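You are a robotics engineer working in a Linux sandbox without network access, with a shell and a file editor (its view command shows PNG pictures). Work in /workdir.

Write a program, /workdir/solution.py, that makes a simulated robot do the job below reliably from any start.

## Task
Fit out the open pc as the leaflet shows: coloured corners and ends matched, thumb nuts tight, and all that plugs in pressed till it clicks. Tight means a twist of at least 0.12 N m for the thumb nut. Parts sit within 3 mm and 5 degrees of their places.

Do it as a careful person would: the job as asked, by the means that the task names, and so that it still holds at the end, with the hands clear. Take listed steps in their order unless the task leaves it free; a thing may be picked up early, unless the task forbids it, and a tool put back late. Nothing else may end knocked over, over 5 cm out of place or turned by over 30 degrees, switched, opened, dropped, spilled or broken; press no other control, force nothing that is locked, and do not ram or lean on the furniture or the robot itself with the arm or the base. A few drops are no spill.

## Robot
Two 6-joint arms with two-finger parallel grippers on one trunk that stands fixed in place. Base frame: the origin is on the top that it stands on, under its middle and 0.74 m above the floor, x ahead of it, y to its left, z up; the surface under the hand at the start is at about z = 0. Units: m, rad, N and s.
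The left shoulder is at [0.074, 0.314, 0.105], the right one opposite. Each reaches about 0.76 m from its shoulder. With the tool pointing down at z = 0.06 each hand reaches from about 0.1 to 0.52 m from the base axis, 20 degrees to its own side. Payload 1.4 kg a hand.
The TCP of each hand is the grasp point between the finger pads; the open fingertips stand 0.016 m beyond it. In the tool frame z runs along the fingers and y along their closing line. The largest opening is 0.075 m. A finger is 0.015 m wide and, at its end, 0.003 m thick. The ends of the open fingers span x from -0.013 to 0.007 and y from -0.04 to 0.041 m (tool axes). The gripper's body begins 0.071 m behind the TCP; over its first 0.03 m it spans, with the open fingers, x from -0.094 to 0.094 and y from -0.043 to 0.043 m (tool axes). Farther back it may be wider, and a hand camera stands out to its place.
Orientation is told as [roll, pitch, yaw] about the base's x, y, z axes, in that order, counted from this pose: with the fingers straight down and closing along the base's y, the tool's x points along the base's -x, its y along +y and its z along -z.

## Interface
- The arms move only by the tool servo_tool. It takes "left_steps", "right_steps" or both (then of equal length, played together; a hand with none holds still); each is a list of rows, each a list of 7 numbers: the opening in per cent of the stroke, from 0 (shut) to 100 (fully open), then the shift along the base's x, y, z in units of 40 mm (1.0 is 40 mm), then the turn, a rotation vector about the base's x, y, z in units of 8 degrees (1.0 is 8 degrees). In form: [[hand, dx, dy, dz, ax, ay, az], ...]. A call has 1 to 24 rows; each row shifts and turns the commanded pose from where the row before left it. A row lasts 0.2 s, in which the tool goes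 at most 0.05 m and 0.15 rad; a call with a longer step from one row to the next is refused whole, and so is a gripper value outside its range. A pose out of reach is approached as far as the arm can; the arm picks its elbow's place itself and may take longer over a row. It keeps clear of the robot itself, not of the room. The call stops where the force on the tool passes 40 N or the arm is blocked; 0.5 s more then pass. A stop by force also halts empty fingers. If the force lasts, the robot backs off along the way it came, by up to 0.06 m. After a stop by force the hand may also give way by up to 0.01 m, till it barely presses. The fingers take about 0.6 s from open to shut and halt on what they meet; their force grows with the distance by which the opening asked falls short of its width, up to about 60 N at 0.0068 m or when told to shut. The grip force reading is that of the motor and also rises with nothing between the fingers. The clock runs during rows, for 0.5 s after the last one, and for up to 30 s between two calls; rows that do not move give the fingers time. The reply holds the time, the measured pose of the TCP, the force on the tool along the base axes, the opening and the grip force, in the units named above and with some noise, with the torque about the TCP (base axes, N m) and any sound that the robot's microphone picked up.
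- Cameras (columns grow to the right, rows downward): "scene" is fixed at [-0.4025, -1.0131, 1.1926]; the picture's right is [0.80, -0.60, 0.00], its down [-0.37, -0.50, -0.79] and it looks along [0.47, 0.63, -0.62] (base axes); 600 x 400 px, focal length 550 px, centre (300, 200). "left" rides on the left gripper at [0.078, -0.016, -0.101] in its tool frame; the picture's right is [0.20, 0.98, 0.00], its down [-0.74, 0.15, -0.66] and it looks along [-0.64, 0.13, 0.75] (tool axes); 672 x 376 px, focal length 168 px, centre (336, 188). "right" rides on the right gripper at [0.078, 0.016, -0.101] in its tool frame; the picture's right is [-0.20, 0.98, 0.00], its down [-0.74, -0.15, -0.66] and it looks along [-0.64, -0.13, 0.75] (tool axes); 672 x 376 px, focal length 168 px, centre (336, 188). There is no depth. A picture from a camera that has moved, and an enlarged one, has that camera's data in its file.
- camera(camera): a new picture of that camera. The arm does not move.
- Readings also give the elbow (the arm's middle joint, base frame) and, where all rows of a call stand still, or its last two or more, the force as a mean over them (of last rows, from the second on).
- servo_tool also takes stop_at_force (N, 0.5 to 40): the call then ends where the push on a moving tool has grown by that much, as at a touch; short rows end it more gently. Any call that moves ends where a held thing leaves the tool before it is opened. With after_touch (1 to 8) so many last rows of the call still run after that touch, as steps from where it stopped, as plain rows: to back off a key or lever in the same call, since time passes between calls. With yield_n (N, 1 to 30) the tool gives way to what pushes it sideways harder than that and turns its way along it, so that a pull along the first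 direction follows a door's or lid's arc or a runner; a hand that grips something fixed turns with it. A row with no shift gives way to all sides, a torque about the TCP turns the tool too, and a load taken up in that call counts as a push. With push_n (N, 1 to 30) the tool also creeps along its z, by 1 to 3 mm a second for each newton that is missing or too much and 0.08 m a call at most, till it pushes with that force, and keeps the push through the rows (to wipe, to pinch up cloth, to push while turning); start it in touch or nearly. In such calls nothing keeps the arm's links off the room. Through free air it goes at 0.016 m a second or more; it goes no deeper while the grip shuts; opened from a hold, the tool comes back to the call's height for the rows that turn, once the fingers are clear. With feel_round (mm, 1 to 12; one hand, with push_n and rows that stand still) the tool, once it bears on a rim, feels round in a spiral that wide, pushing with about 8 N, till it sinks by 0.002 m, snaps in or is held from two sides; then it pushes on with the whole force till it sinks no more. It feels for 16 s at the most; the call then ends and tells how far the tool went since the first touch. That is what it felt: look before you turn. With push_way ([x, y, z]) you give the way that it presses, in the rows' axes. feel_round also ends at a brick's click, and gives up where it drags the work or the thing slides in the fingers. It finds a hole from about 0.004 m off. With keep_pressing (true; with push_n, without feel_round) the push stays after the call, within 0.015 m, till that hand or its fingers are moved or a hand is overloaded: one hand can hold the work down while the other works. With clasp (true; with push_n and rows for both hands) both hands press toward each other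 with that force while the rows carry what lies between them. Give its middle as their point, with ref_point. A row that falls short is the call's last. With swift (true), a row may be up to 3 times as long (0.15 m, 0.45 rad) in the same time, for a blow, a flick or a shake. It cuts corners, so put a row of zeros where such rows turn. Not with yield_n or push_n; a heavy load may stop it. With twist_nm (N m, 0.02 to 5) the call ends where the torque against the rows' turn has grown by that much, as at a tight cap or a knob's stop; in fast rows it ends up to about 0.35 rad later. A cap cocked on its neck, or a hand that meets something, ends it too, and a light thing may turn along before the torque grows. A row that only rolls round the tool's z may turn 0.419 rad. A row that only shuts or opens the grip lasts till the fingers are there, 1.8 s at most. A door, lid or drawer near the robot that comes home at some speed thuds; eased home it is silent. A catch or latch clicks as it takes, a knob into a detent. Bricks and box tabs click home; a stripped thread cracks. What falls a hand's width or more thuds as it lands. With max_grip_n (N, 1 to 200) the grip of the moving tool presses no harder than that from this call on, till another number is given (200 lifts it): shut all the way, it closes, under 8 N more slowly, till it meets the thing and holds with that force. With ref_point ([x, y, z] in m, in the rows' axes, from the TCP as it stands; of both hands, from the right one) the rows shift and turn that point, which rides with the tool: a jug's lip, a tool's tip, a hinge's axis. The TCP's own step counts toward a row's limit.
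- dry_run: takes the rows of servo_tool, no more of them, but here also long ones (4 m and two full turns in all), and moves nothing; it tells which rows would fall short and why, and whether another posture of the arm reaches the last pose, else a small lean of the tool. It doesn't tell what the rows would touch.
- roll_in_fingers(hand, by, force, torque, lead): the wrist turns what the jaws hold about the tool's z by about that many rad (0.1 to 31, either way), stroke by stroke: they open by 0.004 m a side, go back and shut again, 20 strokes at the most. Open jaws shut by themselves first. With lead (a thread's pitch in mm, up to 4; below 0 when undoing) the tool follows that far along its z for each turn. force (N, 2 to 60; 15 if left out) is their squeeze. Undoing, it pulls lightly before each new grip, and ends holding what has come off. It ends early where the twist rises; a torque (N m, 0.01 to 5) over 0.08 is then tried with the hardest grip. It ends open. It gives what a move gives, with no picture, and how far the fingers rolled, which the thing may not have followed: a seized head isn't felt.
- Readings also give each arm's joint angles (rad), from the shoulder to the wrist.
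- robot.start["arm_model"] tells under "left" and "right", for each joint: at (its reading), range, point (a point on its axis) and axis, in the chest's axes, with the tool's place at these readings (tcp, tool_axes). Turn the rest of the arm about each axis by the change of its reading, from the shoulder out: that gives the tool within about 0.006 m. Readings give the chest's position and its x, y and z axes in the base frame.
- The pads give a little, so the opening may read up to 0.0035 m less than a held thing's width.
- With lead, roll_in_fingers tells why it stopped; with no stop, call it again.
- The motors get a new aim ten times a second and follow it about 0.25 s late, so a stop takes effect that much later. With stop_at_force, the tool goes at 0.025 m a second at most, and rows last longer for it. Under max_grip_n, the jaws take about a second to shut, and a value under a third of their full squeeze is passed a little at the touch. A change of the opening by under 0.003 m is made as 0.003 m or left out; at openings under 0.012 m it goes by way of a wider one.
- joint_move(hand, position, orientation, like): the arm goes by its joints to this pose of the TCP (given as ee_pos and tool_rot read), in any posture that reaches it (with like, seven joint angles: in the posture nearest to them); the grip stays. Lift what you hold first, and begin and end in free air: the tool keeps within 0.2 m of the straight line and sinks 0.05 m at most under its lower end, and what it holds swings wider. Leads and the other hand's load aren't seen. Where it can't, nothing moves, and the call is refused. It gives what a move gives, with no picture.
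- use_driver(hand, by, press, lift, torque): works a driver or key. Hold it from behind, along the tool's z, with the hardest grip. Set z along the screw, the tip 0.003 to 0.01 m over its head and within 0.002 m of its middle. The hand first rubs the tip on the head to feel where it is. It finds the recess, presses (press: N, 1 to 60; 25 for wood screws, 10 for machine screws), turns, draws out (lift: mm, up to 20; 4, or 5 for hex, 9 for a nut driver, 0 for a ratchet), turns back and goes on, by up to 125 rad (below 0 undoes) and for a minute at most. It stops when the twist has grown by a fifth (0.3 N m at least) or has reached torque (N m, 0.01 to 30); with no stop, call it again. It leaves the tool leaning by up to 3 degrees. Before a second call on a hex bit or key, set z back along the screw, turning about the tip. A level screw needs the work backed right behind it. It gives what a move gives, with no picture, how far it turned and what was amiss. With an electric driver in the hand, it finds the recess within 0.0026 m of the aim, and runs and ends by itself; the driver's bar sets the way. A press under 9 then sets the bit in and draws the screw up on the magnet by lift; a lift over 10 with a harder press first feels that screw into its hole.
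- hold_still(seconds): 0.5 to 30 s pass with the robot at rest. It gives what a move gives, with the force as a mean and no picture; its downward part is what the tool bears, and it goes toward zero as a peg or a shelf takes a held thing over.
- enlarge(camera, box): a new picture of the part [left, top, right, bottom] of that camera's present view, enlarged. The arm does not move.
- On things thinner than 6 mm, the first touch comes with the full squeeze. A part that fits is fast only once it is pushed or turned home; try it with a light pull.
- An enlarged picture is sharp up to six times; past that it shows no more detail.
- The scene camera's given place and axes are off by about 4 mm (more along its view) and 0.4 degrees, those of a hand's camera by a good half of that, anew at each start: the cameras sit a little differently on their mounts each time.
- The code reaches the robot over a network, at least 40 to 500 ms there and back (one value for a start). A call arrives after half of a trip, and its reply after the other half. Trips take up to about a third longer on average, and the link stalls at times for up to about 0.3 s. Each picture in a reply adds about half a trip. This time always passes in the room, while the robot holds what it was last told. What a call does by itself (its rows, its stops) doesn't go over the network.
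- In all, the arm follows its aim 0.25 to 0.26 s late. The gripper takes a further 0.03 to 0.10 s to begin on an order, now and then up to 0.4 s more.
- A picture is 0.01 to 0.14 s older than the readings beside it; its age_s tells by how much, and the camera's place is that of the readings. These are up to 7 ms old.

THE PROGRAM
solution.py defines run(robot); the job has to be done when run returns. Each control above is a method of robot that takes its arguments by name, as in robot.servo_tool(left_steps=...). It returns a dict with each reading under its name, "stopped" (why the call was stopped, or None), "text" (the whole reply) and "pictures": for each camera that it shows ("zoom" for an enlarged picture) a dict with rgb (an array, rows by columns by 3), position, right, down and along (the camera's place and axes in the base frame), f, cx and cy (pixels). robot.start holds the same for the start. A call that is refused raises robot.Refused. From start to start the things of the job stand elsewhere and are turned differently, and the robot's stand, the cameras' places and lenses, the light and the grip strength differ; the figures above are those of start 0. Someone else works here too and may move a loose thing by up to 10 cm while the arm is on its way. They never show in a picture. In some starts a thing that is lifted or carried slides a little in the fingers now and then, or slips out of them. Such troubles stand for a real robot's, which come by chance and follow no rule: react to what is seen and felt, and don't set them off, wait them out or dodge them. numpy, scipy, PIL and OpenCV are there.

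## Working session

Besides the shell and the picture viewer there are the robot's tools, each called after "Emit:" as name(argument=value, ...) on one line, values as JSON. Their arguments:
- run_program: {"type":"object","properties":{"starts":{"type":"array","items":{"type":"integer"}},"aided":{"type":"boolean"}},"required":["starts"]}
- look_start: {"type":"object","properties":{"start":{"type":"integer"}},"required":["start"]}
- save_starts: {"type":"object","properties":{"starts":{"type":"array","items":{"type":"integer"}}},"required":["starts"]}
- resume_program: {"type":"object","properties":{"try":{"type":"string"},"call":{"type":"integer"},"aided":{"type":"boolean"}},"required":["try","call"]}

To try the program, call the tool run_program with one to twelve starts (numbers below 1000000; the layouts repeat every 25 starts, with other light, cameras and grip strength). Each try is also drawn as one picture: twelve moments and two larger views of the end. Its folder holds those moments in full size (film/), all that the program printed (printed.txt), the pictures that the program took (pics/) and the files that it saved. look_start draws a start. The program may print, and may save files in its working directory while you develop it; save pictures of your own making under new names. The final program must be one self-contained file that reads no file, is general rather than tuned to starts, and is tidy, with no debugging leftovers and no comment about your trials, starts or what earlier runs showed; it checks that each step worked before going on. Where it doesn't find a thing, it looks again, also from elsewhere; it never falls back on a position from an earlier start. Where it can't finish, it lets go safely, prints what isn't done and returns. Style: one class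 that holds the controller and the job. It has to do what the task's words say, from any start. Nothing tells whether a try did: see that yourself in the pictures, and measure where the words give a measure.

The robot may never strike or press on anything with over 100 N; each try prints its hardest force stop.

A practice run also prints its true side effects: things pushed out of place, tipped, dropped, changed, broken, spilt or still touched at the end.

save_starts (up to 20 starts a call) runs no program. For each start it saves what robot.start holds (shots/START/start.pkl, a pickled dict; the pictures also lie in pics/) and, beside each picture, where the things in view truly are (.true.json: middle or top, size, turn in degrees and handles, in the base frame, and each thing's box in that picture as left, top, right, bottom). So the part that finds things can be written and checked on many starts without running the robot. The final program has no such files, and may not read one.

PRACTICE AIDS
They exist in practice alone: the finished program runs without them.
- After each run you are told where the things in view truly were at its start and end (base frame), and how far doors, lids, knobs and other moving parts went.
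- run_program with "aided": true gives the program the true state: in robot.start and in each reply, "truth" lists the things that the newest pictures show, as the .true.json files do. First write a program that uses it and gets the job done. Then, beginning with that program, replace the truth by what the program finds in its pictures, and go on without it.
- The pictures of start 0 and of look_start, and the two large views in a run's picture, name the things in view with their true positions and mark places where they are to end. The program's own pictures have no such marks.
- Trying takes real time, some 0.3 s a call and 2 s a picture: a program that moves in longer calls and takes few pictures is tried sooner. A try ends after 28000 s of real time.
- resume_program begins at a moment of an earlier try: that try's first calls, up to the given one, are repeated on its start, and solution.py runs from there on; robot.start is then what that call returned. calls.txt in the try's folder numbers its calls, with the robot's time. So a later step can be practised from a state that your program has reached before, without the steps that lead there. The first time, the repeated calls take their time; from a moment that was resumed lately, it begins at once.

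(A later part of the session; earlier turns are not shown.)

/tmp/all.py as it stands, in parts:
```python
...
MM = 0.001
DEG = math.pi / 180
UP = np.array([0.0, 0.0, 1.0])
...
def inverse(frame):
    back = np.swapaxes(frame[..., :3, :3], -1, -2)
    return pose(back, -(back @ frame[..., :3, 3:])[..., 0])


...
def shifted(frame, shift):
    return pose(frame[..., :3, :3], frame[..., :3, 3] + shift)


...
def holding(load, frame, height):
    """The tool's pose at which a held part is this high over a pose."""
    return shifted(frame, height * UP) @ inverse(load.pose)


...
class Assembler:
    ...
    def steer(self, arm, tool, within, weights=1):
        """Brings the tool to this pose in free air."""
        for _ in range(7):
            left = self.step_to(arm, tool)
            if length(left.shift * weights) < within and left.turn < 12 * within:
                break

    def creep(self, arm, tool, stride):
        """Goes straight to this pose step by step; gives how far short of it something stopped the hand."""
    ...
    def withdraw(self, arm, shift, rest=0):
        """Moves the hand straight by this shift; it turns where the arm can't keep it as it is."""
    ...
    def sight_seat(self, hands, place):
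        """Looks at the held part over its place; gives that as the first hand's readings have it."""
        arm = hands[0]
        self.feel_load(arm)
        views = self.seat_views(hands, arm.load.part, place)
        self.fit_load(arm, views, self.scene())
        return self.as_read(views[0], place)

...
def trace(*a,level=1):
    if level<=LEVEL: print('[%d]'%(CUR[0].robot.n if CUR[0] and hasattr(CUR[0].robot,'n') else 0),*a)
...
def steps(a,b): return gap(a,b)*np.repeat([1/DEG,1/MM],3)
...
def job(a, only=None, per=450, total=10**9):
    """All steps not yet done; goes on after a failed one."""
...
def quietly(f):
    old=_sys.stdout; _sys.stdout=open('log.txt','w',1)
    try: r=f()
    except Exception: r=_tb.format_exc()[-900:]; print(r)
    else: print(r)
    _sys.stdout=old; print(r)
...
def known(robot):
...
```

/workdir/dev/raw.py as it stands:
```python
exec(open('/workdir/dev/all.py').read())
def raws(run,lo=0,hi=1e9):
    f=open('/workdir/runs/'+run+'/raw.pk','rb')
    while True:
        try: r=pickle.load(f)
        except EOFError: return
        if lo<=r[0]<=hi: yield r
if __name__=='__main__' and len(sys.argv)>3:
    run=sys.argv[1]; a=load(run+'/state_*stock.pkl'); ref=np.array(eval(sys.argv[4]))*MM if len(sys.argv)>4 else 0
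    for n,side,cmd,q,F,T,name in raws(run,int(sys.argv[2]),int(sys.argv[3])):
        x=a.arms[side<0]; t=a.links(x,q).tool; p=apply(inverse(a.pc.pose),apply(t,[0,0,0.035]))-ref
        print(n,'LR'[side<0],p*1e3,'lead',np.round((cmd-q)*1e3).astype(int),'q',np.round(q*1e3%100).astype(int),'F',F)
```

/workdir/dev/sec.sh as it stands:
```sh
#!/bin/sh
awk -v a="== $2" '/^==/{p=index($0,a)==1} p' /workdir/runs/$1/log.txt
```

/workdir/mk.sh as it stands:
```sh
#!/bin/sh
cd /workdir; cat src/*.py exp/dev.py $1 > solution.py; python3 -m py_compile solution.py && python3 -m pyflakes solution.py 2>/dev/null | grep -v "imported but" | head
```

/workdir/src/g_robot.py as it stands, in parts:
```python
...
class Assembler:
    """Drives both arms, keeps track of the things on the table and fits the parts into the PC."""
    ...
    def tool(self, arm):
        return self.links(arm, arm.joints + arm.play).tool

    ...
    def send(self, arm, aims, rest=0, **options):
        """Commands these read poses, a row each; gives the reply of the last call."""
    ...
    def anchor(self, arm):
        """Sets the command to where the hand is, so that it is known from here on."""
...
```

```bash
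cd /workdir; cat > exp/feel.py <<'E'
_push_home=Assembler.push_home
def push_home(self, hands, place):
    arm, clicks = hands[0], self.clicks
    load, kind = arm.load, arm.load.part.kind
    if kind.name in ('memory module','disk drive','thumb nut') and not getattr(load.part,'tested',0):
        load.part.tested=1
        seen = self.sight_seat(hands, place)
        big = 1.5 if kind.name=='memory module' else 2.5
        for off,force,rad in (((0,big),8,3),((0,-big),8,3),((0,big),14,4)):
            aim=shifted(seen, seen[:3,:2]@np.array(off)*MM)
            self.steer(arm, holding(load, aim, kind.entry + 0.003), 0.8 * MM, [1, 1, 0.25])
            self.creep(arm, holding(load, aim, -3 * MM), 3 * MM)
            trace('TOUCH', off, steps(seen, self.tool(arm) @ load.pose), 'F', arm.force,'tilt %.0f'%(math.acos(-self.tool(arm)[Z,Z])/DEG))
            t0=self.robot.t
            r=self.send(arm, np.zeros((0,4,4)), 2, push_n=force, feel_round=rad, push_way=[0,0,-1])
            trace('FELT %.1fs'%(self.robot.t-t0), steps(seen, self.tool(arm) @ load.pose), 'F', arm.force, 'click' if self.clicks>clicks else '', {k:v for k,v in r.items() if k not in('text','pictures') and not k.startswith(('left_','right_','chest'))})
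            self.anchor(arm); arm.trim=np.zeros(6)
            if self.clicks>clicks: return seen
            seen = self.sight_seat(hands, place)
            trace('  SEEN', steps(seen, self.tool(arm) @ load.pose))
            self.withdraw(arm,(kind.entry+4*MM-min((inverse(seen)@self.tool(arm)@load.pose)[Z,3],kind.entry))*UP,2)
    return _push_home(self,hands,place)
Assembler.push_home=push_home
Assembler.tighten=lambda s,n: True
def go(robot):
    a=known(robot)
    return job(a,[0,1,(2,0)] if a.start_no in (31,40) else [(6,0),(9,1)],170,300)
def run(robot):
    quietly(lambda: go(robot))
E
./mk.sh exp/feel.py
```

```text
(no output)
```

Emit:
run_program(starts=[25,29,34,26,40])

```text
start 25: the program ran to its end; ended at 292 s after 126 calls; force stops 0; side effects: none; picture: runs/044_start25/film.png
truly, at the start (base frame, m): large heat sink middle [0.41, -0.112, 0.018], turned -90.0 degrees; white case fan middle [0.254, -0.191, 0.036], turned -94.0 degrees; power supply middle [0.502, -0.119, 0.028], turned -2.0 degrees; thumb nut middle [0.201, 0.102, 0.008], turned 88.0 degrees; thumb nut middle [0.42, -0.264, 0.008], turned -79.0 degrees; thumb nut middle [0.107, 0.056, 0.008], turned -118.0 degrees; small heat sink middle [0.383, -0.207, 0.01], turned -91.0 degrees; memory module middle [0.212, 0.428, 0.029], turned -93.0 degrees; memory module middle [0.256, 0.425, 0.029], turned -93.0 degrees; graphics card middle [0.352, 0.421, 0.043], turned -93.0 degrees; network card middle [0.573, 0.384, 0.006], turned 8.0 degrees; disk drive middle [0.4, 0.418, 0.046], turned -93.0 degrees; disk drive middle [0.445, 0.415, 0.046], turned -93.0 degrees; plus key cap middle [0.424, -0.331, 0.006], turned -82.0 degrees; num lock key cap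 middle [0.348, -0.334, 0.006], turned -108.0 degrees; nine key cap middle [0.422, -0.387, 0.006], turned -81.0 degrees
truly, at the end (base frame, m): processor middle [0.266, -0.085, 0.023], turned -94.0 degrees; large heat sink middle [0.41, -0.112, 0.018], turned -90.0 degrees; white case fan middle [0.254, -0.191, 0.036], turned -94.0 degrees; power supply middle [0.502, -0.119, 0.028], turned -2.0 degrees; thumb nut middle [0.201, 0.102, 0.008], turned 88.0 degrees; thumb nut middle [0.42, -0.264, 0.008], turned -79.0 degrees; thumb nut middle [0.215, -0.149, 0.011], turned -163.0 degrees; red cooler fan middle [0.616, -0.173, 0.008], turned 65.0 degrees; memory module middle [0.212, 0.428, 0.029], turned -93.0 degrees; memory module middle [0.39, 0.1, 0.033], turned 0.0 degrees; graphics card middle [0.352, 0.421, 0.043], turned -93.0 degrees; network card middle [0.573, 0.384, 0.006], turned 8.0 degrees; disk drive middle [0.4, 0.418, 0.046], turned -93.0 degrees; disk drive middle [0.317, 0.002, 0.044], turned 0.0 degrees; two key cap middle [0.276, -0.442, 0.006], turned -108.0 degrees; three key cap middle [0.279, -0.386, 0.006], turned -68.0 degrees
RESULT 6.0:64 9.1:47 calls 126 time 292 cpu 9

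start 29: the program ran to its end; ended at 480 s after 207 calls; force stops 0; side effects: none; picture: runs/044_start29/film.png
truly, at the start (base frame, m): processor middle [0.261, -0.054, 0.023], turned -90.0 degrees; large heat sink middle [0.396, -0.079, 0.018], turned -86.0 degrees; white case fan middle [0.257, -0.16, 0.036], turned -90.0 degrees; power supply middle [0.58, -0.166, 0.028], turned -128.0 degrees; thumb nut middle [0.122, 0.147, 0.008], turned -135.0 degrees; thumb nut middle [0.138, -0.188, 0.008], turned 29.0 degrees; thumb nut middle [0.5, -0.077, 0.008], turned -67.0 degrees; red cooler fan middle [0.097, -0.069, 0.008], turned 23.0 degrees; small heat sink middle [0.377, -0.196, 0.01], turned -99.0 degrees; memory module middle [0.273, 0.416, 0.029], turned -88.0 degrees; memory module middle [0.317, 0.417, 0.029], turned -88.0 degrees; graphics card middle [0.413, 0.421, 0.043], turned -88.0 degrees; network card middle [0.17, 0.375, 0.006], turned 111.0 degrees; disk drive middle [0.461, 0.422, 0.046], turned -88.0 degrees; disk drive middle [0.507, 0.423, 0.046], turned -88.0 degrees; plus key cap middle [0.424, -0.281, 0.006], turned -82.0 degrees
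truly, at the end (base frame, m): processor middle [0.261, -0.054, 0.023], turned -90.0 degrees; large heat sink middle [0.396, -0.079, 0.018], turned -86.0 degrees; white case fan middle [0.257, -0.16, 0.036], turned -90.0 degrees; power supply middle [0.58, -0.166, 0.028], turned -128.0 degrees; thumb nut middle [0.122, 0.147, 0.008], turned -135.0 degrees; thumb nut middle [0.198, -0.246, 0.008], turned 167.0 degrees; thumb nut middle [0.138, -0.188, 0.008], turned 29.0 degrees; thumb nut middle [0.5, -0.077, 0.008], turned -67.0 degrees; red cooler fan middle [0.097, -0.069, 0.008], turned 23.0 degrees; small heat sink middle [0.377, -0.196, 0.01], turned -99.0 degrees; memory module middle [0.273, 0.416, 0.029], turned -88.0 degrees; memory module middle [0.389, 0.15, 0.032], turned 0.0 degrees; graphics card middle [0.413, 0.421, 0.043], turned -88.0 degrees; network card middle [0.17, 0.375, 0.006], turned 111.0 degrees; disk drive middle [0.315, 0.052, 0.044], turned 0.0 degrees; disk drive middle [0.507, 0.423, 0.046], turned -88.0 degrees
RESULT 6.0:63 9.1:129/1 calls 207 time 479 cpu 17

start 34: the program ran to its end; ended at 327 s after 149 calls; force stops 0; side effects: none; picture: runs/044_start34/film.png
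truly, at the start (base frame, m): processor middle [0.261, -0.054, 0.023], turned -90.0 degrees; large heat sink middle [0.403, -0.056, 0.018], turned -76.0 degrees; white case fan middle [0.257, -0.16, 0.036], turned -90.0 degrees; power supply middle [0.5, -0.187, 0.028], turned -144.0 degrees; thumb nut middle [0.094, 0.061, 0.008], turned 141.0 degrees; thumb nut middle [0.154, -0.222, 0.008], turned -89.0 degrees; thumb nut middle [0.152, 0.096, 0.008], turned -112.0 degrees; thumb nut middle [0.189, 0.022, 0.008], turned 13.0 degrees; red cooler fan middle [0.178, -0.131, 0.008], turned 178.0 degrees; small heat sink middle [0.394, -0.19, 0.01], turned -74.0 degrees; memory module middle [0.172, 0.441, 0.029], turned -83.0 degrees; memory module middle [0.216, 0.447, 0.029], turned -83.0 degrees; graphics card middle [0.454, 0.545, 0.008], turned 132.0 degrees; network card middle [0.111, 0.486, 0.006], turned 114.0 degrees; disk drive middle [0.359, 0.465, 0.046], turned -83.0 degrees; disk drive middle [0.405, 0.471, 0.046], turned -83.0 degrees
truly, at the end (base frame, m): processor middle [0.261, -0.054, 0.023], turned -90.0 degrees; large heat sink middle [0.403, -0.056, 0.018], turned -76.0 degrees; white case fan middle [0.257, -0.16, 0.036], turned -90.0 degrees; power supply middle [0.5, -0.187, 0.028], turned -144.0 degrees; thumb nut middle [0.094, 0.061, 0.008], turned 141.0 degrees; thumb nut middle [0.154, -0.222, 0.008], turned -89.0 degrees; thumb nut middle [0.152, 0.096, 0.008], turned -112.0 degrees; thumb nut middle [0.189, 0.022, 0.008], turned 13.0 degrees; red cooler fan middle [0.178, -0.131, 0.008], turned 178.0 degrees; small heat sink middle [0.394, -0.19, 0.01], turned -74.0 degrees; memory module middle [0.172, 0.441, 0.029], turned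 -83.0 degrees; memory module middle [0.392, 0.151, 0.033], turned 0.0 degrees; graphics card middle [0.454, 0.545, 0.008], turned 132.0 degrees; network card middle [0.111, 0.486, 0.006], turned 114.0 degrees; disk drive middle [0.359, 0.465, 0.046], turned -83.0 degrees; disk drive middle [0.317, 0.052, 0.044], turned 0.0 degrees
RESULT 6.0:87 9.1:47 calls 149 time 327 cpu 9

start 26: the program ran to its end; ended at 628 s after 328 calls; force stops 0; side effects: none; picture: runs/044_start26/film.png
truly, at the start (base frame, m): processor middle [0.268, -0.392, 0.023], turned -93.0 degrees; large heat sink middle [0.151, -0.414, 0.018], turned 149.0 degrees; white case fan middle [0.259, -0.498, 0.036], turned -93.0 degrees; power supply middle [0.531, -0.41, 0.028], turned 94.0 degrees; thumb nut middle [0.397, -0.433, 0.008], turned 21.0 degrees; thumb nut middle [0.188, -0.262, 0.008], turned 24.0 degrees; thumb nut middle [0.187, -0.015, 0.008], turned 88.0 degrees; thumb nut middle [0.332, -0.406, 0.016], turned 81.0 degrees; red cooler fan middle [0.533, -0.504, 0.008], turned 179.0 degrees; small heat sink middle [0.392, -0.381, 0.01], turned 135.0 degrees; memory module middle [0.206, 0.185, 0.029], turned -104.0 degrees; memory module middle [0.248, 0.174, 0.029], turned -104.0 degrees; graphics card middle [0.342, 0.151, 0.043], turned -104.0 degrees; network card middle [0.291, 0.26, 0.017], turned -78.0 degrees; disk drive middle [0.388, 0.138, 0.046], turned -104.0 degrees; disk drive middle [0.433, 0.127, 0.046], turned -104.0 degrees
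truly, at the end (base frame, m): processor middle [0.268, -0.392, 0.023], turned -93.0 degrees; large heat sink middle [0.151, -0.414, 0.018], turned 149.0 degrees; white case fan middle [0.259, -0.498, 0.036], turned -93.0 degrees; power supply middle [0.531, -0.41, 0.028], turned 94.0 degrees; thumb nut middle [0.397, -0.433, 0.008], turned 21.0 degrees; thumb nut middle [0.188, -0.262, 0.008], turned 24.0 degrees; thumb nut middle [0.19, -0.014, 0.008], turned 18.0 degrees; thumb nut middle [0.332, -0.406, 0.016], turned 81.0 degrees; red cooler fan middle [0.533, -0.504, 0.008], turned 179.0 degrees; small heat sink middle [0.392, -0.381, 0.01], turned 135.0 degrees; memory module middle [0.125, 0.06, 0.018], turned -89.0 degrees; memory module middle [0.249, 0.174, 0.029], turned -104.0 degrees; graphics card middle [0.342, 0.151, 0.043], turned -104.0 degrees; network card middle [0.291, 0.26, 0.017], turned -78.0 degrees; disk drive middle [0.109, -0.098, 0.037], turned 46.0 degrees; disk drive middle [0.433, 0.127, 0.046], turned -104.0 degrees
RESULT 6.0:CAP 9.1:CAP calls 330 time 627 cpu 29

start 40: the program ran to its end; ended at 650 s after 301 calls; force stops 0; side effects: none; picture: runs/044_start40/film.png
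truly, at the start (base frame, m): processor middle [0.172, -0.173, 0.023], turned -51.0 degrees; large heat sink middle [0.432, -0.216, 0.018], turned 82.0 degrees; white case fan middle [0.235, -0.258, 0.036], turned -51.0 degrees; power supply middle [0.571, -0.291, 0.028], turned -91.0 degrees; thumb nut middle [0.177, 0.064, 0.008], turned -84.0 degrees; thumb nut middle [0.461, -0.109, 0.008], turned 119.0 degrees; thumb nut middle [0.508, -0.08, 0.008], turned -103.0 degrees; thumb nut middle [0.485, -0.4, 0.008], turned 17.0 degrees; red cooler fan middle [0.553, -0.201, 0.008], turned 43.0 degrees; small heat sink middle [0.151, -0.029, 0.01], turned -37.0 degrees; memory module middle [0.25, 0.335, 0.029], turned -90.0 degrees; memory module middle [0.294, 0.335, 0.029], turned -90.0 degrees; graphics card middle [0.193, 0.35, 0.008], turned 86.0 degrees; network card middle [0.57, 0.327, 0.006], turned -152.0 degrees; disk drive middle [0.438, 0.335, 0.046], turned -90.0 degrees; disk drive middle [0.484, 0.335, 0.046], turned -90.0 degrees
truly, at the end (base frame, m): large heat sink middle [0.419, 0.116, 0.042], turned 90.0 degrees; white case fan middle [0.235, -0.258, 0.036], turned -51.0 degrees; power supply middle [0.571, -0.291, 0.028], turned -91.0 degrees; thumb nut middle [0.103, -0.091, 0.008], turned -162.0 degrees; thumb nut middle [0.461, -0.109, 0.008], turned 119.0 degrees; thumb nut middle [0.508, -0.08, 0.008], turned -103.0 degrees; thumb nut middle [0.485, -0.4, 0.008], turned 17.0 degrees; red cooler fan middle [0.553, -0.201, 0.008], turned 43.0 degrees; small heat sink middle [0.151, -0.029, 0.01], turned -37.0 degrees; memory module middle [0.25, 0.335, 0.029], turned -90.0 degrees; memory module middle [0.294, 0.335, 0.029], turned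 -90.0 degrees; graphics card middle [0.193, 0.35, 0.008], turned 86.0 degrees; network card middle [0.57, 0.327, 0.006], turned -152.0 degrees; disk drive middle [0.438, 0.335, 0.046], turned -90.0 degrees; disk drive middle [0.484, 0.335, 0.046], turned -90.0 degrees; one key cap middle [0.279, -0.386, 0.006], turned -71.0 degrees
RESULT 0.0:45 1.0:54 2.0:CAP calls 302 time 650 cpu 23
```

```bash
cd /workdir; for s in 25 29 34 26 40; do echo "-- $s"; grep "TOUCH\|FELT\|SEEN\|^==\|Trying\|touch\|pressed\|  seen" runs/044_start$s/log.txt | cut -c1-420; done
```

```text
-- 25
== 6.0 memory module
[42] TOUCH (0, 1.5) [-0.4 -0.4  0.2 -0.2  0.9  5.9] F [-0.3  0.8  2.8] tilt 7
[43] FELT 17.5s [-0.6 -1.1  0.1  1.5  0.7  0.1] F [-3.9  1.5 10.1]  {'stopped': None, 'time_s': 104.9, "left joints allow a turn about the tool's z of": [2.618, -1.571], 'the left tool went since the first touch': [-0.0003, 0.0, -0.0042], 'halt': None}
[46]   SEEN [-0.7 -0.9  0.1 -0.5  0.1  2.4]
[67] TOUCH (0, -1.5) [-0.2 -0.3  0.   0.4 -1.8  4.1] F [-1.2  1.4 -0.3] tilt 7
[69] FELT 10.3s [-0.9 -0.5 -0.1 -0.9 -2.1  2.5] F [ 1.6 -0.7 -0.1] click {'stopped': 'stopped in row 2 (left hand): it sank and bears again, or is held from two sides; the commanded pose is now the measured one', 'time_s': 164.0, "left joints allow a turn about the tool's z of": [2.618, -1.571], 'the left tool went since the first touch': [-0.0002, 0.0005, -0.0019], 'heard': 'snap', 'stopped in row 2 (left hand)': 'i
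== 9.1 disk drive
[114] TOUCH (0, 2.5) [-0.5 -0.3 -0.1  0.1  1.1  1.6] F [ 0.9 -3.1  3.8] tilt 1
[116] FELT 4.7s [-0.9 -0.7 -0.3  0.4 -1.4  0.7] F [ 0.7 -0.2  0.9] click {'stopped': 'stopped in row 2 (left hand): it sank and bears again, or is held from two sides; the commanded pose is now the measured one', 'time_s': 269.5, "left joints allow a turn about the tool's z of": [2.967, -1.222], 'the left tool went since the first touch': [0.0005, -0.0009, -0.0014], 'heard': 'snap', 'stopped in row 2 (left hand)': 'i
-- 29
== 6.0 memory module
[42] TOUCH (0, 1.5) [-0.2 -0.2  0.2  0.3  1.3  6.6] F [-0.6 -0.1  4.2] tilt 1
[43] FELT 17.5s [-0.2 -0.4  0.3  0.6  1.5  1.5] F [-2.3  0.2  9.6]  {'stopped': None, 'time_s': 106.6, "left joints allow a turn about the tool's z of": [2.443, -1.745], 'the left tool went since the first touch': [-0.0001, -0.0001, -0.0039], 'halt': None}
[46]   SEEN [-0.7 -0.2  0.3 -0.6 -0.2  2.5]
[66] TOUCH (0, -1.5) [-0.2 -0.3  0.  -0.6 -1.5  4.5] F [-0.7  0.4 -1.7] tilt 1
[68] FELT 11.8s [-0.4 -0.3 -0.  -1.3 -1.6  2. ] F [-0.2 -0.4 -0.4] click {'stopped': 'stopped in row 2 (left hand): it sank and bears again, or is held from two sides; the commanded pose is now the measured one', 'time_s': 166.1, "left joints allow a turn about the tool's z of": [2.443, -1.571], 'the left tool went since the first touch': [-0.0001, 0.0001, -0.0022], 'heard': 'snap', 'stopped in row 2 (left hand)': 'i
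== 9.1 disk drive
Trying again: the disk drive slipped out of the fingers.
[195] TOUCH (0, 2.5) [-0.1 -0.1  0.1  0.3  2.6 17.5] F [ 2.2 -2.3  5. ] tilt 6
[197] FELT 4.7s [-0.6  0.1 -0.3 -1.3 -0.2  1.5] F [-0.9 -0.1 -0.8] click {'stopped': 'stopped in row 2 (left hand): it sank and bears again, or is held from two sides; the commanded pose is now the measured one', 'time_s': 456.3, "left joints allow a turn about the tool's z of": [1.92, -1.222], 'the left tool went since the first touch': [-0.0008, -0.0018, -0.0169], 'heard': 'snap', 'stopped in row 2 (left hand)': 'i
-- 34
== 6.0 memory module
[42] TOUCH (0, 1.5) [-0.3 -0.4 -0.   1.   0.1  5.6] F [ 3.3 -1.8  5. ] tilt 7
[43] FELT 17.0s [-0.4 -0.8  0.1  2.2 -0.5  0.6] F [ 6.8 -1.1 11.2]  {'stopped': None, 'time_s': 90.2, "left joints allow a turn about the tool's z of": [2.443, -1.745], 'the left tool went since the first touch': [-0.0002, -0.0001, -0.0041], 'halt': None}
[46]   SEEN [-0.2 -0.7 -0.1  0.4 -0.5  1.8]
[66] TOUCH (0, -1.5) [ 0.2 -0.   0.2  0.5  0.8 11.1] F [ 1.6 -0.5 -0.2] tilt 8
[67] FELT 17.6s [-0.3 -0.2  0.1  2.  -1.4  1.3] F [-1.4  0.8  9.4]  {'stopped': None, 'time_s': 148.5, "left joints allow a turn about the tool's z of": [2.443, -1.745], 'the left tool went since the first touch': [0.0, 0.0, -0.0042], 'halt': None}
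[70]   SEEN [ 0.1  0.1  0.1  0.6 -0.   2.3]
[90] TOUCH (0, 1.5) [-0.1 -0.3 -0.   0.8  1.5  4.3] F [ 0.1 -1.2 -3.7] tilt 7
[92] FELT 13.9s [-1.   0.5 -0.1  0.7 -0.4  1.6] F [-0.4 -0.3 -0.3] click {'stopped': 'stopped in row 2 (left hand): it sank and bears again, or is held from two sides; the commanded pose is now the measured one', 'time_s': 202.3, "left joints allow a turn about the tool's z of": [2.443, -1.745], 'the left tool went since the first touch': [0.0006, 0.0004, -0.0025], 'heard': 'snap', 'stopped in row 2 (left hand)': 'it
== 9.1 disk drive
[138] TOUCH (0, 2.5) [-0.3 -0.1  0.   0.3  1.3  0.3] F [ 1.5 -1.5  3.5] tilt 1
[139] FELT 17.2s [-1.  -1.7 -0.   3.   0.8 -0.8] F [ 1.5 -6.6  9. ] click {'stopped': None, 'time_s': 308.1, "left joints allow a turn about the tool's z of": [2.793, -1.396], 'the left tool went since the first touch': [0.0001, -0.0001, -0.0005], 'halt': None}
-- 26
== 6.0 memory module
Trying again: the memory module was missed by the fingers.
== 9.1 disk drive
-- 40
== 0.0 processor
[43] touch [-0.1 -0.2 -0.1 -0.2 -0.3  0.2] F [0.2 0.5 5.2] 
[45]   seen [-0.2 -0.3  0.1 -0.3 -0.1  0.5] height 0.6 peck [0. 0.]
[47] pressed 16 F [-0.4  0.  15.1] silent
== 1.0 large heat sink
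[99] touch [ 0.2 -0.1 -0.1  0.6  0.4 -1.4] F [2.9 2.2 1.4] 
[101]   seen [ 0.3 -0.2 -0.1  0.3  1.1 -0.3] height 0.1 peck [0. 0.]
[102] pressed 8 F [1.9 3.6 7.7] silent
== 2.0 thumb nut
[147] TOUCH (0, 2.5) [-0.2 -0.6 -0.1  0.8  1.6  8.5] F [-0.2 -1.7  4. ] tilt 42
[148] FELT 17.5s [-1.2 -6.8  0.4  5.9  0.6  6.8] F [ 0.4 -2.7 10.3]  {'stopped': None, 'time_s': 333.0, "left joints allow a turn about the tool's z of": [0.349, -3.84], 'the left tool went since the first touch': [0.001, -0.0004, -0.0008], 'halt': None}
[151]   SEEN [-1.1 -4.8 -0.2  5.1  1.7 10.8]
[160] TOUCH (0, -2.5) [-0.2 -0.7  0.1  2.  -2.5  9.6] F [-0.5  0.4  2.9] tilt 45
[162] FELT 8.1s [-1.4 -0.3 -0.2  9.1 -3.2  0.6] F [-1.2  2.  -1.1]  {'stopped': 'stopped in row 2 (left hand): it sank and bears again, or is held from two sides; the commanded pose is now the measured one', 'time_s': 363.1, "left joints allow a turn about the tool's z of": [0.349, -0.524], 'the left tool went since the first touch': [0.006, 0.0064, -0.0084], 'stopped in row 2 (left hand)': 'it sank and bears again, 
[165]   SEEN [-1.2  2.4 -0.4  8.2 -2.3 -0.1]
[177] TOUCH (0, 2.5) [-0.  -0.6  0.1  0.4  1.8  9. ] F [-1.1 -0.7  3.5] tilt 47
[178] FELT 17.5s [ 0.1 -7.   0.8  5.4  2.7  6.8] F [-0.2 -0.4 10.4]  {'stopped': None, 'time_s': 411.6, "left joints allow a turn about the tool's z of": [0.349, -0.524], 'the left tool went since the first touch': [0.0003, 0.0007, -0.0012], 'halt': None}
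[181]   SEEN [0.1 1.6 0.6 1.6 1.6 9.9]
[191] touch [ 0.5 -0.2  0.1 -0.2  1.2 13.8] F [-2.3  1.1  5. ] 
[193]   seen [-2.3  1.1  0.  -0.5 -0.2 14.8] height 15.0 peck [0. 0.]
[205] touch [-0.3 -0.6  0.1  0.4 -0.2 17.7] F [-0.6  0.   7.1] 
[207]   seen [-0.3 -0.7  0.   0.7 -0.7 19. ] height 19.1 peck [0. 0.]
[217] touch [-0.2 -0.6 -0.1  0.7 -0.8 18.6] F [-2.1 -0.8  9.9] 
[219]   seen [-0.3 -0.8 -0.2  0.9 -0.7 18.9] height 19.0 peck [0. 0.]
[229] touch [-0.3 -0.5 -0.   0.5 -0.4 17.8] F [-1.  -1.2  7.1] 
[231]   seen [-0.6 -0.5 -0.1 -0.6 -0.9 17.4] height 17.4 peck [0. 0.]
[243] touch [-0.4 -0.5 -0.   1.3 -0.7 17.9] F [-3.4 -0.3  8.5] 
[245]   seen [-0.4 -0.9 -0.1  1.7 -1.  19.3] height 19.4 peck [1.3 0. ]
[255] touch [-0.3 -0.5 -0.1  1.  -0.9 18.7] F [-2.9 -0.8  9.5] 
[257]   seen [-0.  -0.6 -0.1  1.3 -0.8 18.9] height 19.0 peck [1.3 0. ]
[270] touch [-0.2 -0.1  0.1 -1.6 -0.1 15.3] F [-1.3 -0.2  8.1] 
[272]   seen [-0.  -0.5 -0.  -1.6 -0.5 16. ] height 16.1 peck [-1.3  0. ]
```

```bash
cd /workdir; python3 dev/raw.py 044_start25 30 72 "[22.05,-20.5,13.5]" | cut -c1-150; sed -n 42,48p runs/044_start25/calls.txt; sh dev/sec.sh 044_start25 6.0 | cut -c1-200 | tail -14
```

```text
42 87.4 s servo_tool
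43 104.9 s servo_tool
44 106.0 s joint_move
45 106.4 s enlarge
46 107.0 s enlarge
47 109.2 s servo_tool
48 111.5 s servo_tool
[33]    register right found 0.48 [-0.1  0.1  0. ] [-0.3 -0.1 -0. ]
[33] load memory module views 2 found 0.48 width 6.2 [-0.2 -0.  -0.   0.   0.1 -0. ]
[42] TOUCH (0, 1.5) [-0.4 -0.4  0.2 -0.2  0.9  5.9] F [-0.3  0.8  2.8] tilt 7
[43] FELT 17.5s [-0.6 -1.1  0.1  1.5  0.7  0.1] F [-3.9  1.5 10.1]  {'stopped': None, 'time_s': 104.9, "left joints allow a turn about the tool's z of": [2.618, -1.571], 'the left tool went since the 
[44] anchored [ 0.1  0.2 -0.1  1.4  0.2 -2.1] F [ 5.  -2.   0.6]
[45]    register left found 0.53 [ 0.3 -0.1 -0.1] [ 1.2 -1.4 -0.7]
[46]    register right found 0.45 [-0.1  0.2  0.1] [-0.9 -0.2 -0.3]
[46] load memory module views 2 found 0.52 width 6.2 [ 0.  -0.  -0.1 -0.  -0.   0. ]
[46]   SEEN [-0.7 -0.9  0.1 -0.5  0.1  2.4]
[67] TOUCH (0, -1.5) [-0.2 -0.3  0.   0.4 -1.8  4.1] F [-1.2  1.4 -0.3] tilt 7
[68] STOPPED stopped in row 2 (left hand): it sank and bears again, or is held from two sides; the commanded pose is now the measured one
[69] anchored [ 0.1 -0.1 -0.1 -0.6  0.2 -0.1] F [ 1.6 -0.7 -0.1]
[69] FELT 10.3s [-0.9 -0.5 -0.1 -0.9 -2.1  2.5] F [ 1.6 -0.7 -0.1] click {'stopped': 'stopped in row 2 (left hand): it sank and bears again, or is held from two sides; the commanded pose is now the me
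[70] anchored [-0.   0.  -0.  -0.1  0.4 -0. ] F [0.8 0.  0.2]Traceback (most recent call last):
  File "/workdir/dev/raw.py", line 9, in <module>
    run=sys.argv[1]; a=load(run+'/state_*stock.pkl'); ref=np.array(eval(sys.argv[4]))*MM if len(sys.argv)>4 else 0
                       ~~~~^^^^^^^^^^^^^^^^^^^^^^^^^
  File "<string>", line 5, in load
IndexError: list index out of range
```

```bash
cd /workdir; sed -i "s|a=load(run+'/state_\*stock.pkl')|a=load('*_'+run.split('_')[1]+'/state_*stock.pkl')|" dev/raw.py; python3 dev/raw.py 044_start25 34 72 "[22.05,-20.5,13.5]" | cut -c1-150
```

```text
34 L [-6.5  1.4  9.2] lead [ -2 -14  10  -8  -5  -3] q [78 14 51 59 97 47] F [ 1.9 -1.6  0.6]
35 L [-6.8  3.2  8. ] lead [ 0 -4 -8  4 -3 -1] q [72  0 78 40 92 45] F [ 0.8 -0.5 -1.2]
36 L [-4.3  2.1 11.7] lead [ 0  2 -2  2 -1  2] q [72  2 59 49 92 43] F [-0.5  1.1 -0.3]
37 L [-4.7  2.1 10.2] lead [-1  6 -1  3  1  4] q [72  5 60 48 92 43] F [-0.9  0.7 -0.1]
38 L [-6.   3.1  8.2] lead [ 0  5 -1  2  3  3] q [71 10 62 51 92 47] F [ 1.2 -0.8  0.3]
39 L [-5.6  1.8  6.7] lead [-1  2  9 -5  6  1] q [73 13 64 45 91 49] F [ 0.6 -0.8  1.7]
40 L [-5.4  1.8  5.8] lead [  0   2  16 -10   8   0] q [73 12 69 39 91 49] F [ 2.3 -1.3  3.6]
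41 L [-5.2  1.7  5. ] lead [ 1 10 13 -6 11 -2] q [72  4 83 26 90 49] F [ 3.5 -2.   3.4]
42 L [-6.   1.9  4.6] lead [ 1 19  7 -3 13 -3] q [73  0 91 22 91 49] F [-0.3  0.8  2.8]
43 L [-4.5  1.3 -1.2] lead [ -1  25 -22  33  10  -1] q [75 95 20 86 94 47] F [-3.9  1.5 10.1]
47 L [-6.4  1.4  1.8] lead [ -3 -11 -42  44  -5  -1] q [75 90 17 97 92 50] F [ -8.7   3.1 -10.1]
48 L [-6.1  2.   2.7] lead [ -4 -21 -19  19 -18  -7] q [81 30 52 53  8 59] F [-3.7  1.1 -6.5]
49 L [-6.   2.   3.1] lead [ -4 -31 -18  17 -26 -11] q [80 31 50 56  6 57] F [-1.9  0.3 -6.2]
50 L [-5.7  2.1  3.3] lead [ -4 -41 -19  17 -32 -15] q [78 30 51 55  3 56] F [-0.6 -0.1 -7. ]
51 L [-5.7  2.   3.5] lead [ -3 -49 -22  18 -35 -17] q [76 28 53 52 99 54] F [-1.8 -0.7 -8.1]
52 L [-5.7  1.8  3.7] lead [ -3 -54 -28  23 -35 -16] q [76 25 57 49 96 50] F [ -2.8   2.4 -12.2]
53 L [-5.7  1.6  4. ] lead [ -2 -58 -36  29 -33 -14] q [74 23 60 46 92 49] F [ -1.5  -1.2 -11.1]
54 L [-5.4  1.4  5.2] lead [ -2 -63 -37  30 -33 -12] q [75 23 54 51 94 49] F [ -3.    1.6 -13.5]
55 L [-5.3  1.1  4.6] lead [ -1 -63 -27  19 -30 -12] q [75 19 62 43 92 50] F [ 3.5 -1.7 -9.4]
56 L [-5.1  1.2  4.2] lead [  0 -63 -18   9 -28 -11] q [74 19 64 40 92 50] F [ 2.8 -2.7 -9. ]
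57 L [-5.   1.1  4.2] lead [  1 -64  -8  -1 -26 -10] q [74 18 64 39 92 50] F [ 4.2 -1.9 -6.9]
58 L [-5.5  0.3  4.2] lead [  1 -47 -23   9 -21  -8] q [75  2 89 19 89 49] F [ 2.6 -0.5 -7.3]
59 L [-5.7  0.5  4. ] lead [  2 -33 -37  19 -16  -5] q [75  0 92 16 89 47] F [-3.5  0.8 -9.4]
60 L [-5.8  0.5  3.9] lead [ -1 -27 -37  15 -19  -7] q [79  9 80 28 96 52] F [-3.   2.6 -7.8]
61 L [-5.9  0.3  3.8] lead [ -1 -23 -33   9 -19  -8] q [79 13 73 33 96 52] F [-3.8  2.  -7. ]
62 L [-5.5  0.6  3.7] lead [  0 -19 -31   5 -20  -8] q [78 13 73 32 96 52] F [-2.5  1.  -6.1]
63 L [-5.4  0.7  3.5] lead [  0 -15 -28   1 -21  -9] q [78 14 73 32 96 52] F [-2.6  1.3 -4.3]
64 L [-4.9  0.5  3.3] lead [  0 -11 -25  -3 -21 -10] q [78 14 73 30 96 52] F [ 0.6  0.5 -3. ]
65 L [-5.3 -0.1  3.1] lead [ -2  -7 -21  -7 -22 -10] q [80 15 73 30 96 52] F [-2.2  1.7 -3.7]
66 L [-4.9 -0.2  2.9] lead [ -2  -4 -17  -9 -22 -11] q [79 15 73 28 96 52] F [ 0.5  0.6 -1.3]
67 L [-4.8 -0.1  2.6] lead [ -1   1 -15 -11 -21 -12] q [78 14 76 26 94 52] F [-1.2  1.4 -0.3]
71 L [-5.5  0.8  0.9] lead [1 0 0 0 0 0] q [72 98  8  0 85 47] F [ 0.4  0.3 -0.5]
72 L [-4.8  0.1 30.7] lead [ 1 -6 -2  2  0  0] q [73 96 93 17 85 47] F [-0.9  0.6 -0.7]
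```

```bash
cd /workdir; sh dev/sec.sh 044_start40 2.0 | cut -c1-130 | grep -v "FELT\|anchored\|STOPPED" | head -48; python3 - <<'E'
import cv2,numpy as np
r='/workdir/runs/044_start40/'
import glob
ims=[]
for n in (151,181,207):
    for k in (0,1):
        f=glob.glob(r+'v%04d_load%d.jpg'%(n,k)); ims.append(cv2.imread(f[0]))
cv2.imwrite('/tmp/b.png',np.vstack([np.hstack(ims[i:i+2]) for i in (0,2,4)]))
E
```

```text
== 2.0 thumb nut
[107] plan thumb nut holds [9, 7] ends [0.5 0.9] cost 3.1 left insert
[107] plan thumb nut holds [0, 0] ends [0.5 0.9] cost inf
[107] plan thumb nut holds [0, 7] ends [0.5 0.9] cost 9.8 right hand_over
[107] plan thumb nut holds [0, 4] ends [0.5 0.9] cost 7.2 right hand_over
[107] plan thumb nut holds [1, 13] ends [0.5 0.9] cost 3.1 right insert
[113] inspect thumb nut found 0.54 merit 0.37 [-0.3  0.3  1.7 -1.9  0.6 -2.3] at [176.7  40.6   7. ] rivals 0.11
[123] load thumb nut views 1 found 0.40 width 15.1 [-0.1 -0.5 -0.1 -0.3 -0.4  0.2]
[123] plan thumb nut holds [1] ends [0.5 0.9] cost 1.6 left insert
[129]    register left found 0.39 [ 0.1 -0.1 -0. ] [ 0.4 -0.3 -1. ]
[130]    register right found 0.43 [-0.3  0.2 -0. ] [-0.1 -0.6 -1.2]
[130] load thumb nut views 2 found 0.42 width 15.1 [ 4.   3.8  4.5 -1.   0.1  1.7]
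[134]    register left found 0.45 [ 0.1 -0.1 -0. ] [ 0.2 -0.5 -1. ]
[135]    register right found 0.43 [-0.2  0.1  0. ] [-0.2 -0.2 -1.2]
[135] load thumb nut views 2 found 0.43 width 15.1 [-0.1  0.7 -0.   0.3 -0.2 -0.3]
[147] TOUCH (0, 2.5) [-0.2 -0.6 -0.1  0.8  1.6  8.5] F [-0.2 -1.7  4. ] tilt 42
[150]    register left found 0.43 [ 0.1 -0.1 -0.2] [-0.  -1.2 -0.4]
[151]    register right found 0.45 [-0.2  0.2  0. ] [-0.7  0.5 -1.4]
[151] load thumb nut views 2 found 0.34 width 15.1 [ 0.  -3.   0.   0.2  0.2 -0.1]
[151]   SEEN [-1.1 -4.8 -0.2  5.1  1.7 10.8]
[160] TOUCH (0, -2.5) [-0.2 -0.7  0.1  2.  -2.5  9.6] F [-0.5  0.4  2.9] tilt 45
[164]    register left found 0.40 [ 0.1 -0.1 -0.1] [-0.2 -0.4 -0.9]
[165]    register right found 0.41 [-0.2  0.2  0.1] [-0.9  0.4 -1. ]
[165] load thumb nut views 2 found 0.41 width 15.1 [ 0.2 -2.6  0.1  0.5 -0.1  0.3]
[165]   SEEN [-1.2  2.4 -0.4  8.2 -2.3 -0.1]
[177] TOUCH (0, 2.5) [-0.  -0.6  0.1  0.4  1.8  9. ] F [-1.1 -0.7  3.5] tilt 47
[180]    register left found 0.42 [ 0.1 -0.1 -0.2] [ 0.1 -1.  -0.4]
[181]    register right found 0.45 [-0.2  0.2  0.1] [-1.3  0.6 -1. ]
[181] load thumb nut views 2 found 0.48 width 15.1 [ 0.8 -9.1 -0.6  1.1  0.1  0.4]
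[181]   SEEN [0.1 1.6 0.6 1.6 1.6 9.9]
[183]    register left found 0.40 [ 0.1 -0.1 -0.2] [ 0.2 -1.2 -0.8]
[184]    register right found 0.47 [-0.2  0.2  0.1] [-1.1  0.6 -1.1]
[184] load thumb nut views 2 found 0.49 width 15.1 [-0.9 -1.8 -1.5  0.3  0.1 -0.6]
[191] touch [ 0.5 -0.2  0.1 -0.2  1.2 13.8] F [-2.3  1.1  5. ] 
[192]    register left found 0.41 [ 0.1 -0.1 -0.2] [ 0.5 -0.5 -0.4]
[193]    register right found 0.46 [-0.2  0.2  0.1] [-1.2  0.7 -1. ]
[193] load thumb nut views 2 found 0.48 width 15.1 [-1.5 -1.3 -2.3  0.4  0.1 -0.6]
[193]   seen [-2.3  1.1  0.  -0.5 -0.2 14.8] height 15.0 peck [0. 0.]
[196]    register left found 0.43 [ 0.1 -0.  -0.1] [ 0.4 -0.4 -0.6]
[197]    register right found 0.49 [-0.2  0.2  0.1] [-1.2  0.6 -1.1]
[197] load thumb nut views 2 found 0.47 width 15.1 [-0.3 -0.3 -0.5  0.1 -0.1 -0.2]
[205] touch [-0.3 -0.6  0.1  0.4 -0.2 17.7] F [-0.6  0.   7.1] 
[206]    register left found 0.40 [ 0.1 -0.1 -0.1] [ 1.1 -0.4  0.5]
[207]    register right found 0.47 [-0.2  0.2  0.1] [-1.3  0.6 -1. ]
[207] load thumb nut views 2 found 0.45 width 15.1 [-0.  -0.1  0.   0.1 -0.  -0.2]
[207]   seen [-0.3 -0.7  0.   0.7 -0.7 19. ] height 19.1 peck [0. 0.]
[217] touch [-0.2 -0.6 -0.1  0.7 -0.8 18.6] F [-2.1 -0.8  9.9] 
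[218]    register left found 0.42 [ 0.2 -0.2 -0.2] [ 1.2 -0.1  0.7]
```

View /tmp/b.png

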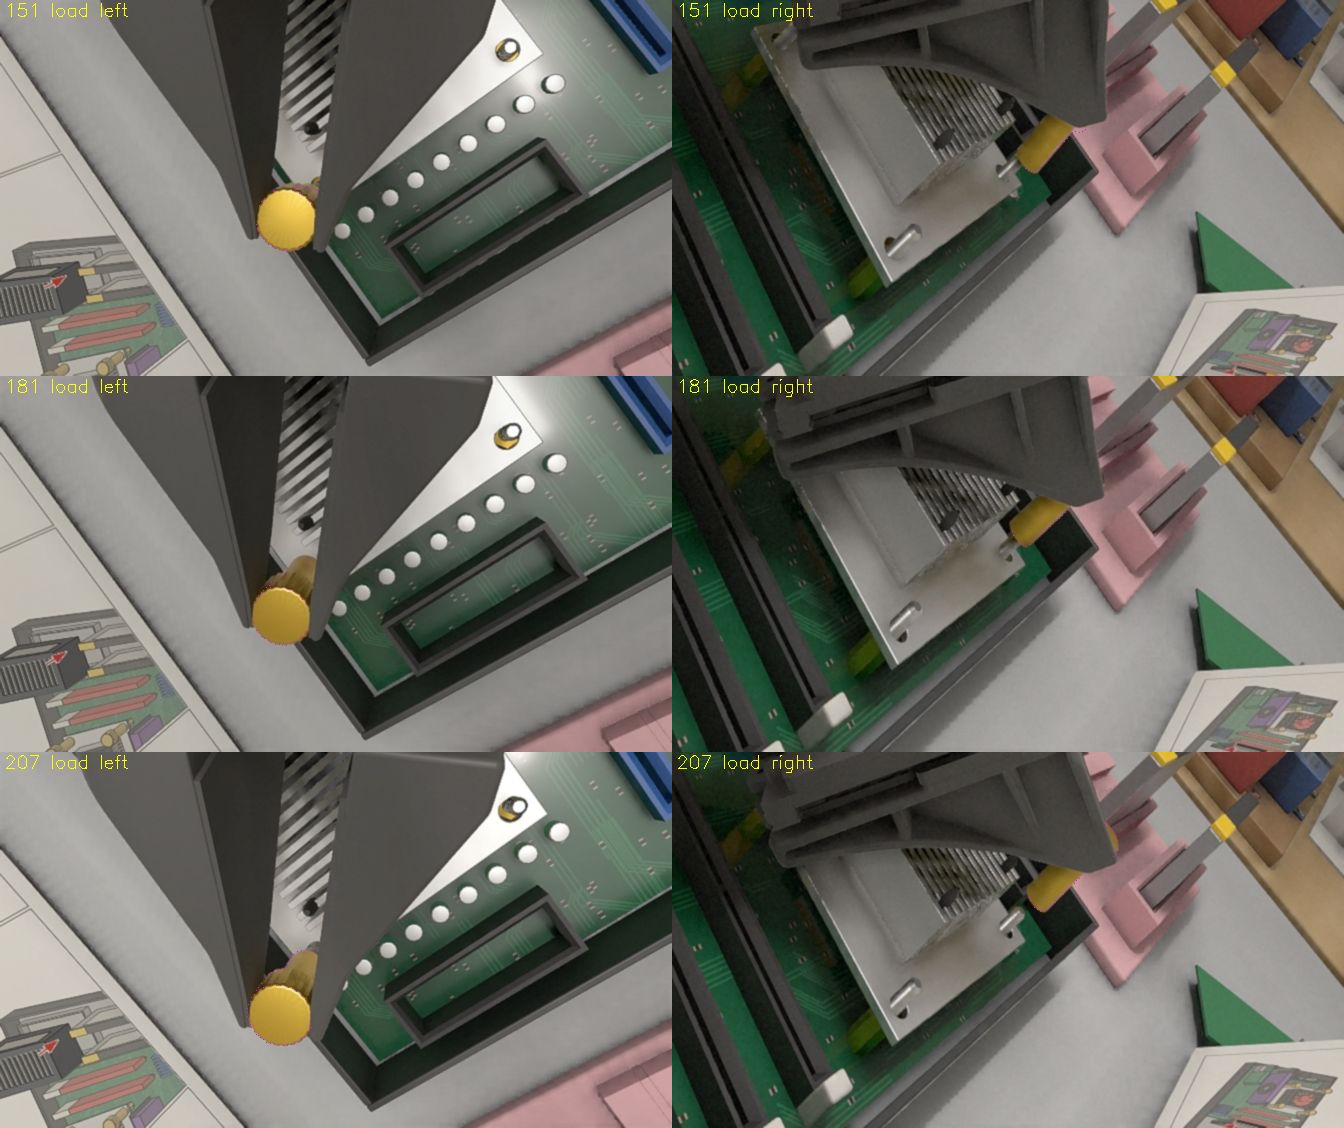

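```bash
cd /workdir; grep -v "register\|anchored" runs/044_start26/log.txt | cut -c1-150 | head -70
```

```text
== 6.0 memory module
[8] plan memory module holds [24, 14] ends [8.3 0.4] cost 10.7 right hand_over
[8] plan memory module holds [24, 14] ends [8.3 0.4] cost 10.3 right hand_over
[15] inspect memory module found 0.53 merit 0.34 [-0.3  0.4  0.1 -5.2  2.6  2.4] at [247.4 170.9  13.4] rivals 0.26 0.40
[15] plan memory module holds [24, 14] ends [8.3 0.4] cost 10.3 right hand_over
[15] plan memory module holds [24, 14] ends [8.3 0.4] cost 10.6 right hand_over
[18] inspect memory module found 0.59 merit 0.39 [-0.4  0.6  0.  -5.3  2.6  3.5] at [205.  183.1  14.5] rivals 0.26 0.45
[18] plan memory module holds [24, 14] ends [8.3 0.4] cost 10.4 right hand_over
[18] plan memory module holds [24, 14] ends [8.3 0.4] cost 10.4 right hand_over
[22] inspect memory module found 0.62 merit 0.42 [-0.4  0.7 -0.  -0.5 -0.3  3. ] at [204.9 183.4  14. ] rivals 0.28 0.50
[29] load memory module views 1 found 0.55 width 5.9 [-0.5 -0.8 -0.1 -0.6  0.1 -0.2]
[29] plan memory module holds [1] ends [8.3 0.4] cost 9.8 right hand_over
[35] load memory module views 2 found 0.56 width 5.9 [ 0.6 -0.1  0.1  0.1  0.1 -1.1]
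[39] offer found 0.38 [-0.1 -0.1  0.3  0.6 -2.7  1.1]
[43] offer found 0.33 [ 0.1 -0.2  0.2  0.4  0.1 -0.1]
[52] load memory module views 1 found 0.20 width 5.9 [-0.2  0.4 -0.3 -0.8 -0.4 -0.1]
[55] load memory module views 2 found 0.43 width 5.9 [-0.2 -1.1  0.1 -3.   0.4 -1.3]
[55] plan memory module holds [1] ends [8.3 0.4] cost 15.1 left hand_over
[64] load memory module views 2 found 0.44 width 5.9 [0.2 0.7 0.2 0.7 0.  1.9]
[68] offer found 0.45 [ 0.7 -0.5 -1.4  1.7 -0.5 -0.9]
[72] offer found 0.41 [ 0.2 -0.1  0.  -0.1 -0.5  0.1]
[82] load memory module views 1 found 0.49 width 5.9 [ 0.1  2.7 -0.4  0.2 -0.1 -0.8]
[82] plan memory module holds [1] ends [8.3 0.4] cost 9.9 right hand_over
[89] load memory module views 2 found 0.46 width 5.9 [-0.4  0.8  0.3  3.8  0.2  2. ]
[93] offer found 0.31 [-0.3  0.4  0.3 -1.6  2.4 -0.3]
[96] offer found 0.33 [-0.1  0.2  0.1 -0.4 -0.2 -0.1]
[105] load memory module views 1 found 0.28 width 5.9 [-0.2  0.5 -0.3 -0.6 -0.2 -0.3]
[105] plan memory module holds [1] ends [8.3 0.4] cost 15.0 left hand_over
[111] load memory module views 2 found 0.46 width 5.9 [ 0.2  0.9  1.1 -2.3 -0.1  0.1]
[115] offer found 0.36 [-0.1  0.3  0.3  1.1 -2.5 -0.6]
[118] offer found 0.36 [-0.3  0.5  0.2  0.6 -0.5 -0.3]
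[126] load memory module views 1 found 0.47 width 5.9 [-0.1 -0.2  0.4 -0.4  0.   0.1]
[126] plan memory module holds [1] ends [8.3 0.4] cost 9.8 right hand_over
[132] load memory module views 2 found 0.54 width 5.9 [-0.  -0.9 -0.1 -0.9 -0.1  1. ]
[137] offer found 0.39 [-0.6  0.4 -0.7  5.1  3.8 -0.6]
[142] offer found 0.31 [-0.4  0.3  0.2  0.2  1.9 -0.6]
[147] closed width 0.0 for 6.6
Trying again: the memory module was missed by the fingers.
[155] plan memory module holds [1] ends [8.6 0.5] cost 10.0 right hand_over
[162] load memory module views 2 found 0.37 width 5.9 [ 3.5 -8.   8.3 18.3 -1.9 -4.7]
[162] plan memory module holds [1] ends [8.7 0.7] cost 10.1 right hand_over
[170] load memory module views 2 found 0.43 width 5.9 [ -4.2  -8.4  -8.7 -11.9   6.6   4.4]
[170] plan memory module holds [1] ends [8.6 0.6] cost 10.2 right hand_over
[178] load memory module views 2 found 0.36 width 5.9 [ 0.6  5.4  5.3  5.3  2.4 12.4]
[178] plan memory module holds [1] ends [8.5 0.7] cost 10.2 right hand_over
FAILED memory module Budget('calls')
[184] load memory module views 1 found 0.03 width 5.9 [-0.1 -0.1 -0.1  0.2 -0.2 -0.2]
[187] load memory module views 2 found 0.53 width 5.9 [  4.7  -4.5  -8.5 -29.2   5.3   2.7]
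While letting go, something lies where the memory module was to be set down.
[206] load memory module views 1 found 0.10 width 5.9 [-0.3  0.1  0.2 -0.5  0.  -0.3]
[210] load memory module views 2 found 0.37 width 5.9 [ -1.4  -3.1   0.5  15.4  -4.2 -19.2]
While clearing the hands, the left arm was held up (left hand out of reach, approached as far as the arm can).
== 9.1 disk drive
[231] plan disk drive holds [24, 13] ends [inf 0.2] cost 10.0 right hand_over
[231] plan disk drive holds [24, 9] ends [inf 0.2] cost 10.2 right hand_over
[238] inspect disk drive found 0.61 merit 0.41 [-0.1  0.7  0.4 -5.   3.6  2.7] at [387.2 132.6  10.7] rivals 0.29
[238] plan disk drive holds [24, 13] ends [inf 0.2] cost 10.0 right hand_over
[238] plan disk drive holds [24, 9] ends [inf 0.2] cost 10.3 right hand_over
[241] inspect disk drive found 0.59 merit 0.39 [-0.1  0.6  0.  -1.   0.5  3.5] at [387.9 132.9  11.5] rivals 0.28
[255] load disk drive views 1 found 0.56 width 8.9 [-0.3 -1.1 -0.2  0.7 -0.1 -0.1]
[255] plan disk drive holds [1] ends [inf 0.2] cost 9.3 right hand_over
[263] load disk drive views 2 found 0.60 width 8.9 [ 0.1 -1.3  0.3  2.9  0.3  0.5]
[267] offer found 0.55 [-0.8  0.4 -0.7  0.1 -2.4  0.7]
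[270] offer found 0.56 [-0.1 -0.  -0.2 -0.1 -0.  -0.4]
[279] load disk drive views 1 found 0.65 width 8.9 [-0.2 -1.   0.5 -0.9  0.   0.5]
[279] plan disk drive holds [1] ends [inf 0.2] cost 5.2 left hand_over
[288] load disk drive views 2 found 0.51 width 8.9 [ 0.3  0.2 -0.1  1.  -0.1 -1.1]
[292] offer found 0.70 [ 0.2  0.1  0.3 -0.3 -1.8 -3.6]
[297] offer found 0.69 [ 0.1  0.   0.  -0.1  0.   0.1]
[306] load disk drive views 1 found 0.58 width 8.9 [-0.4  0.4 -0.   0.5 -0.1 -0. ]
```

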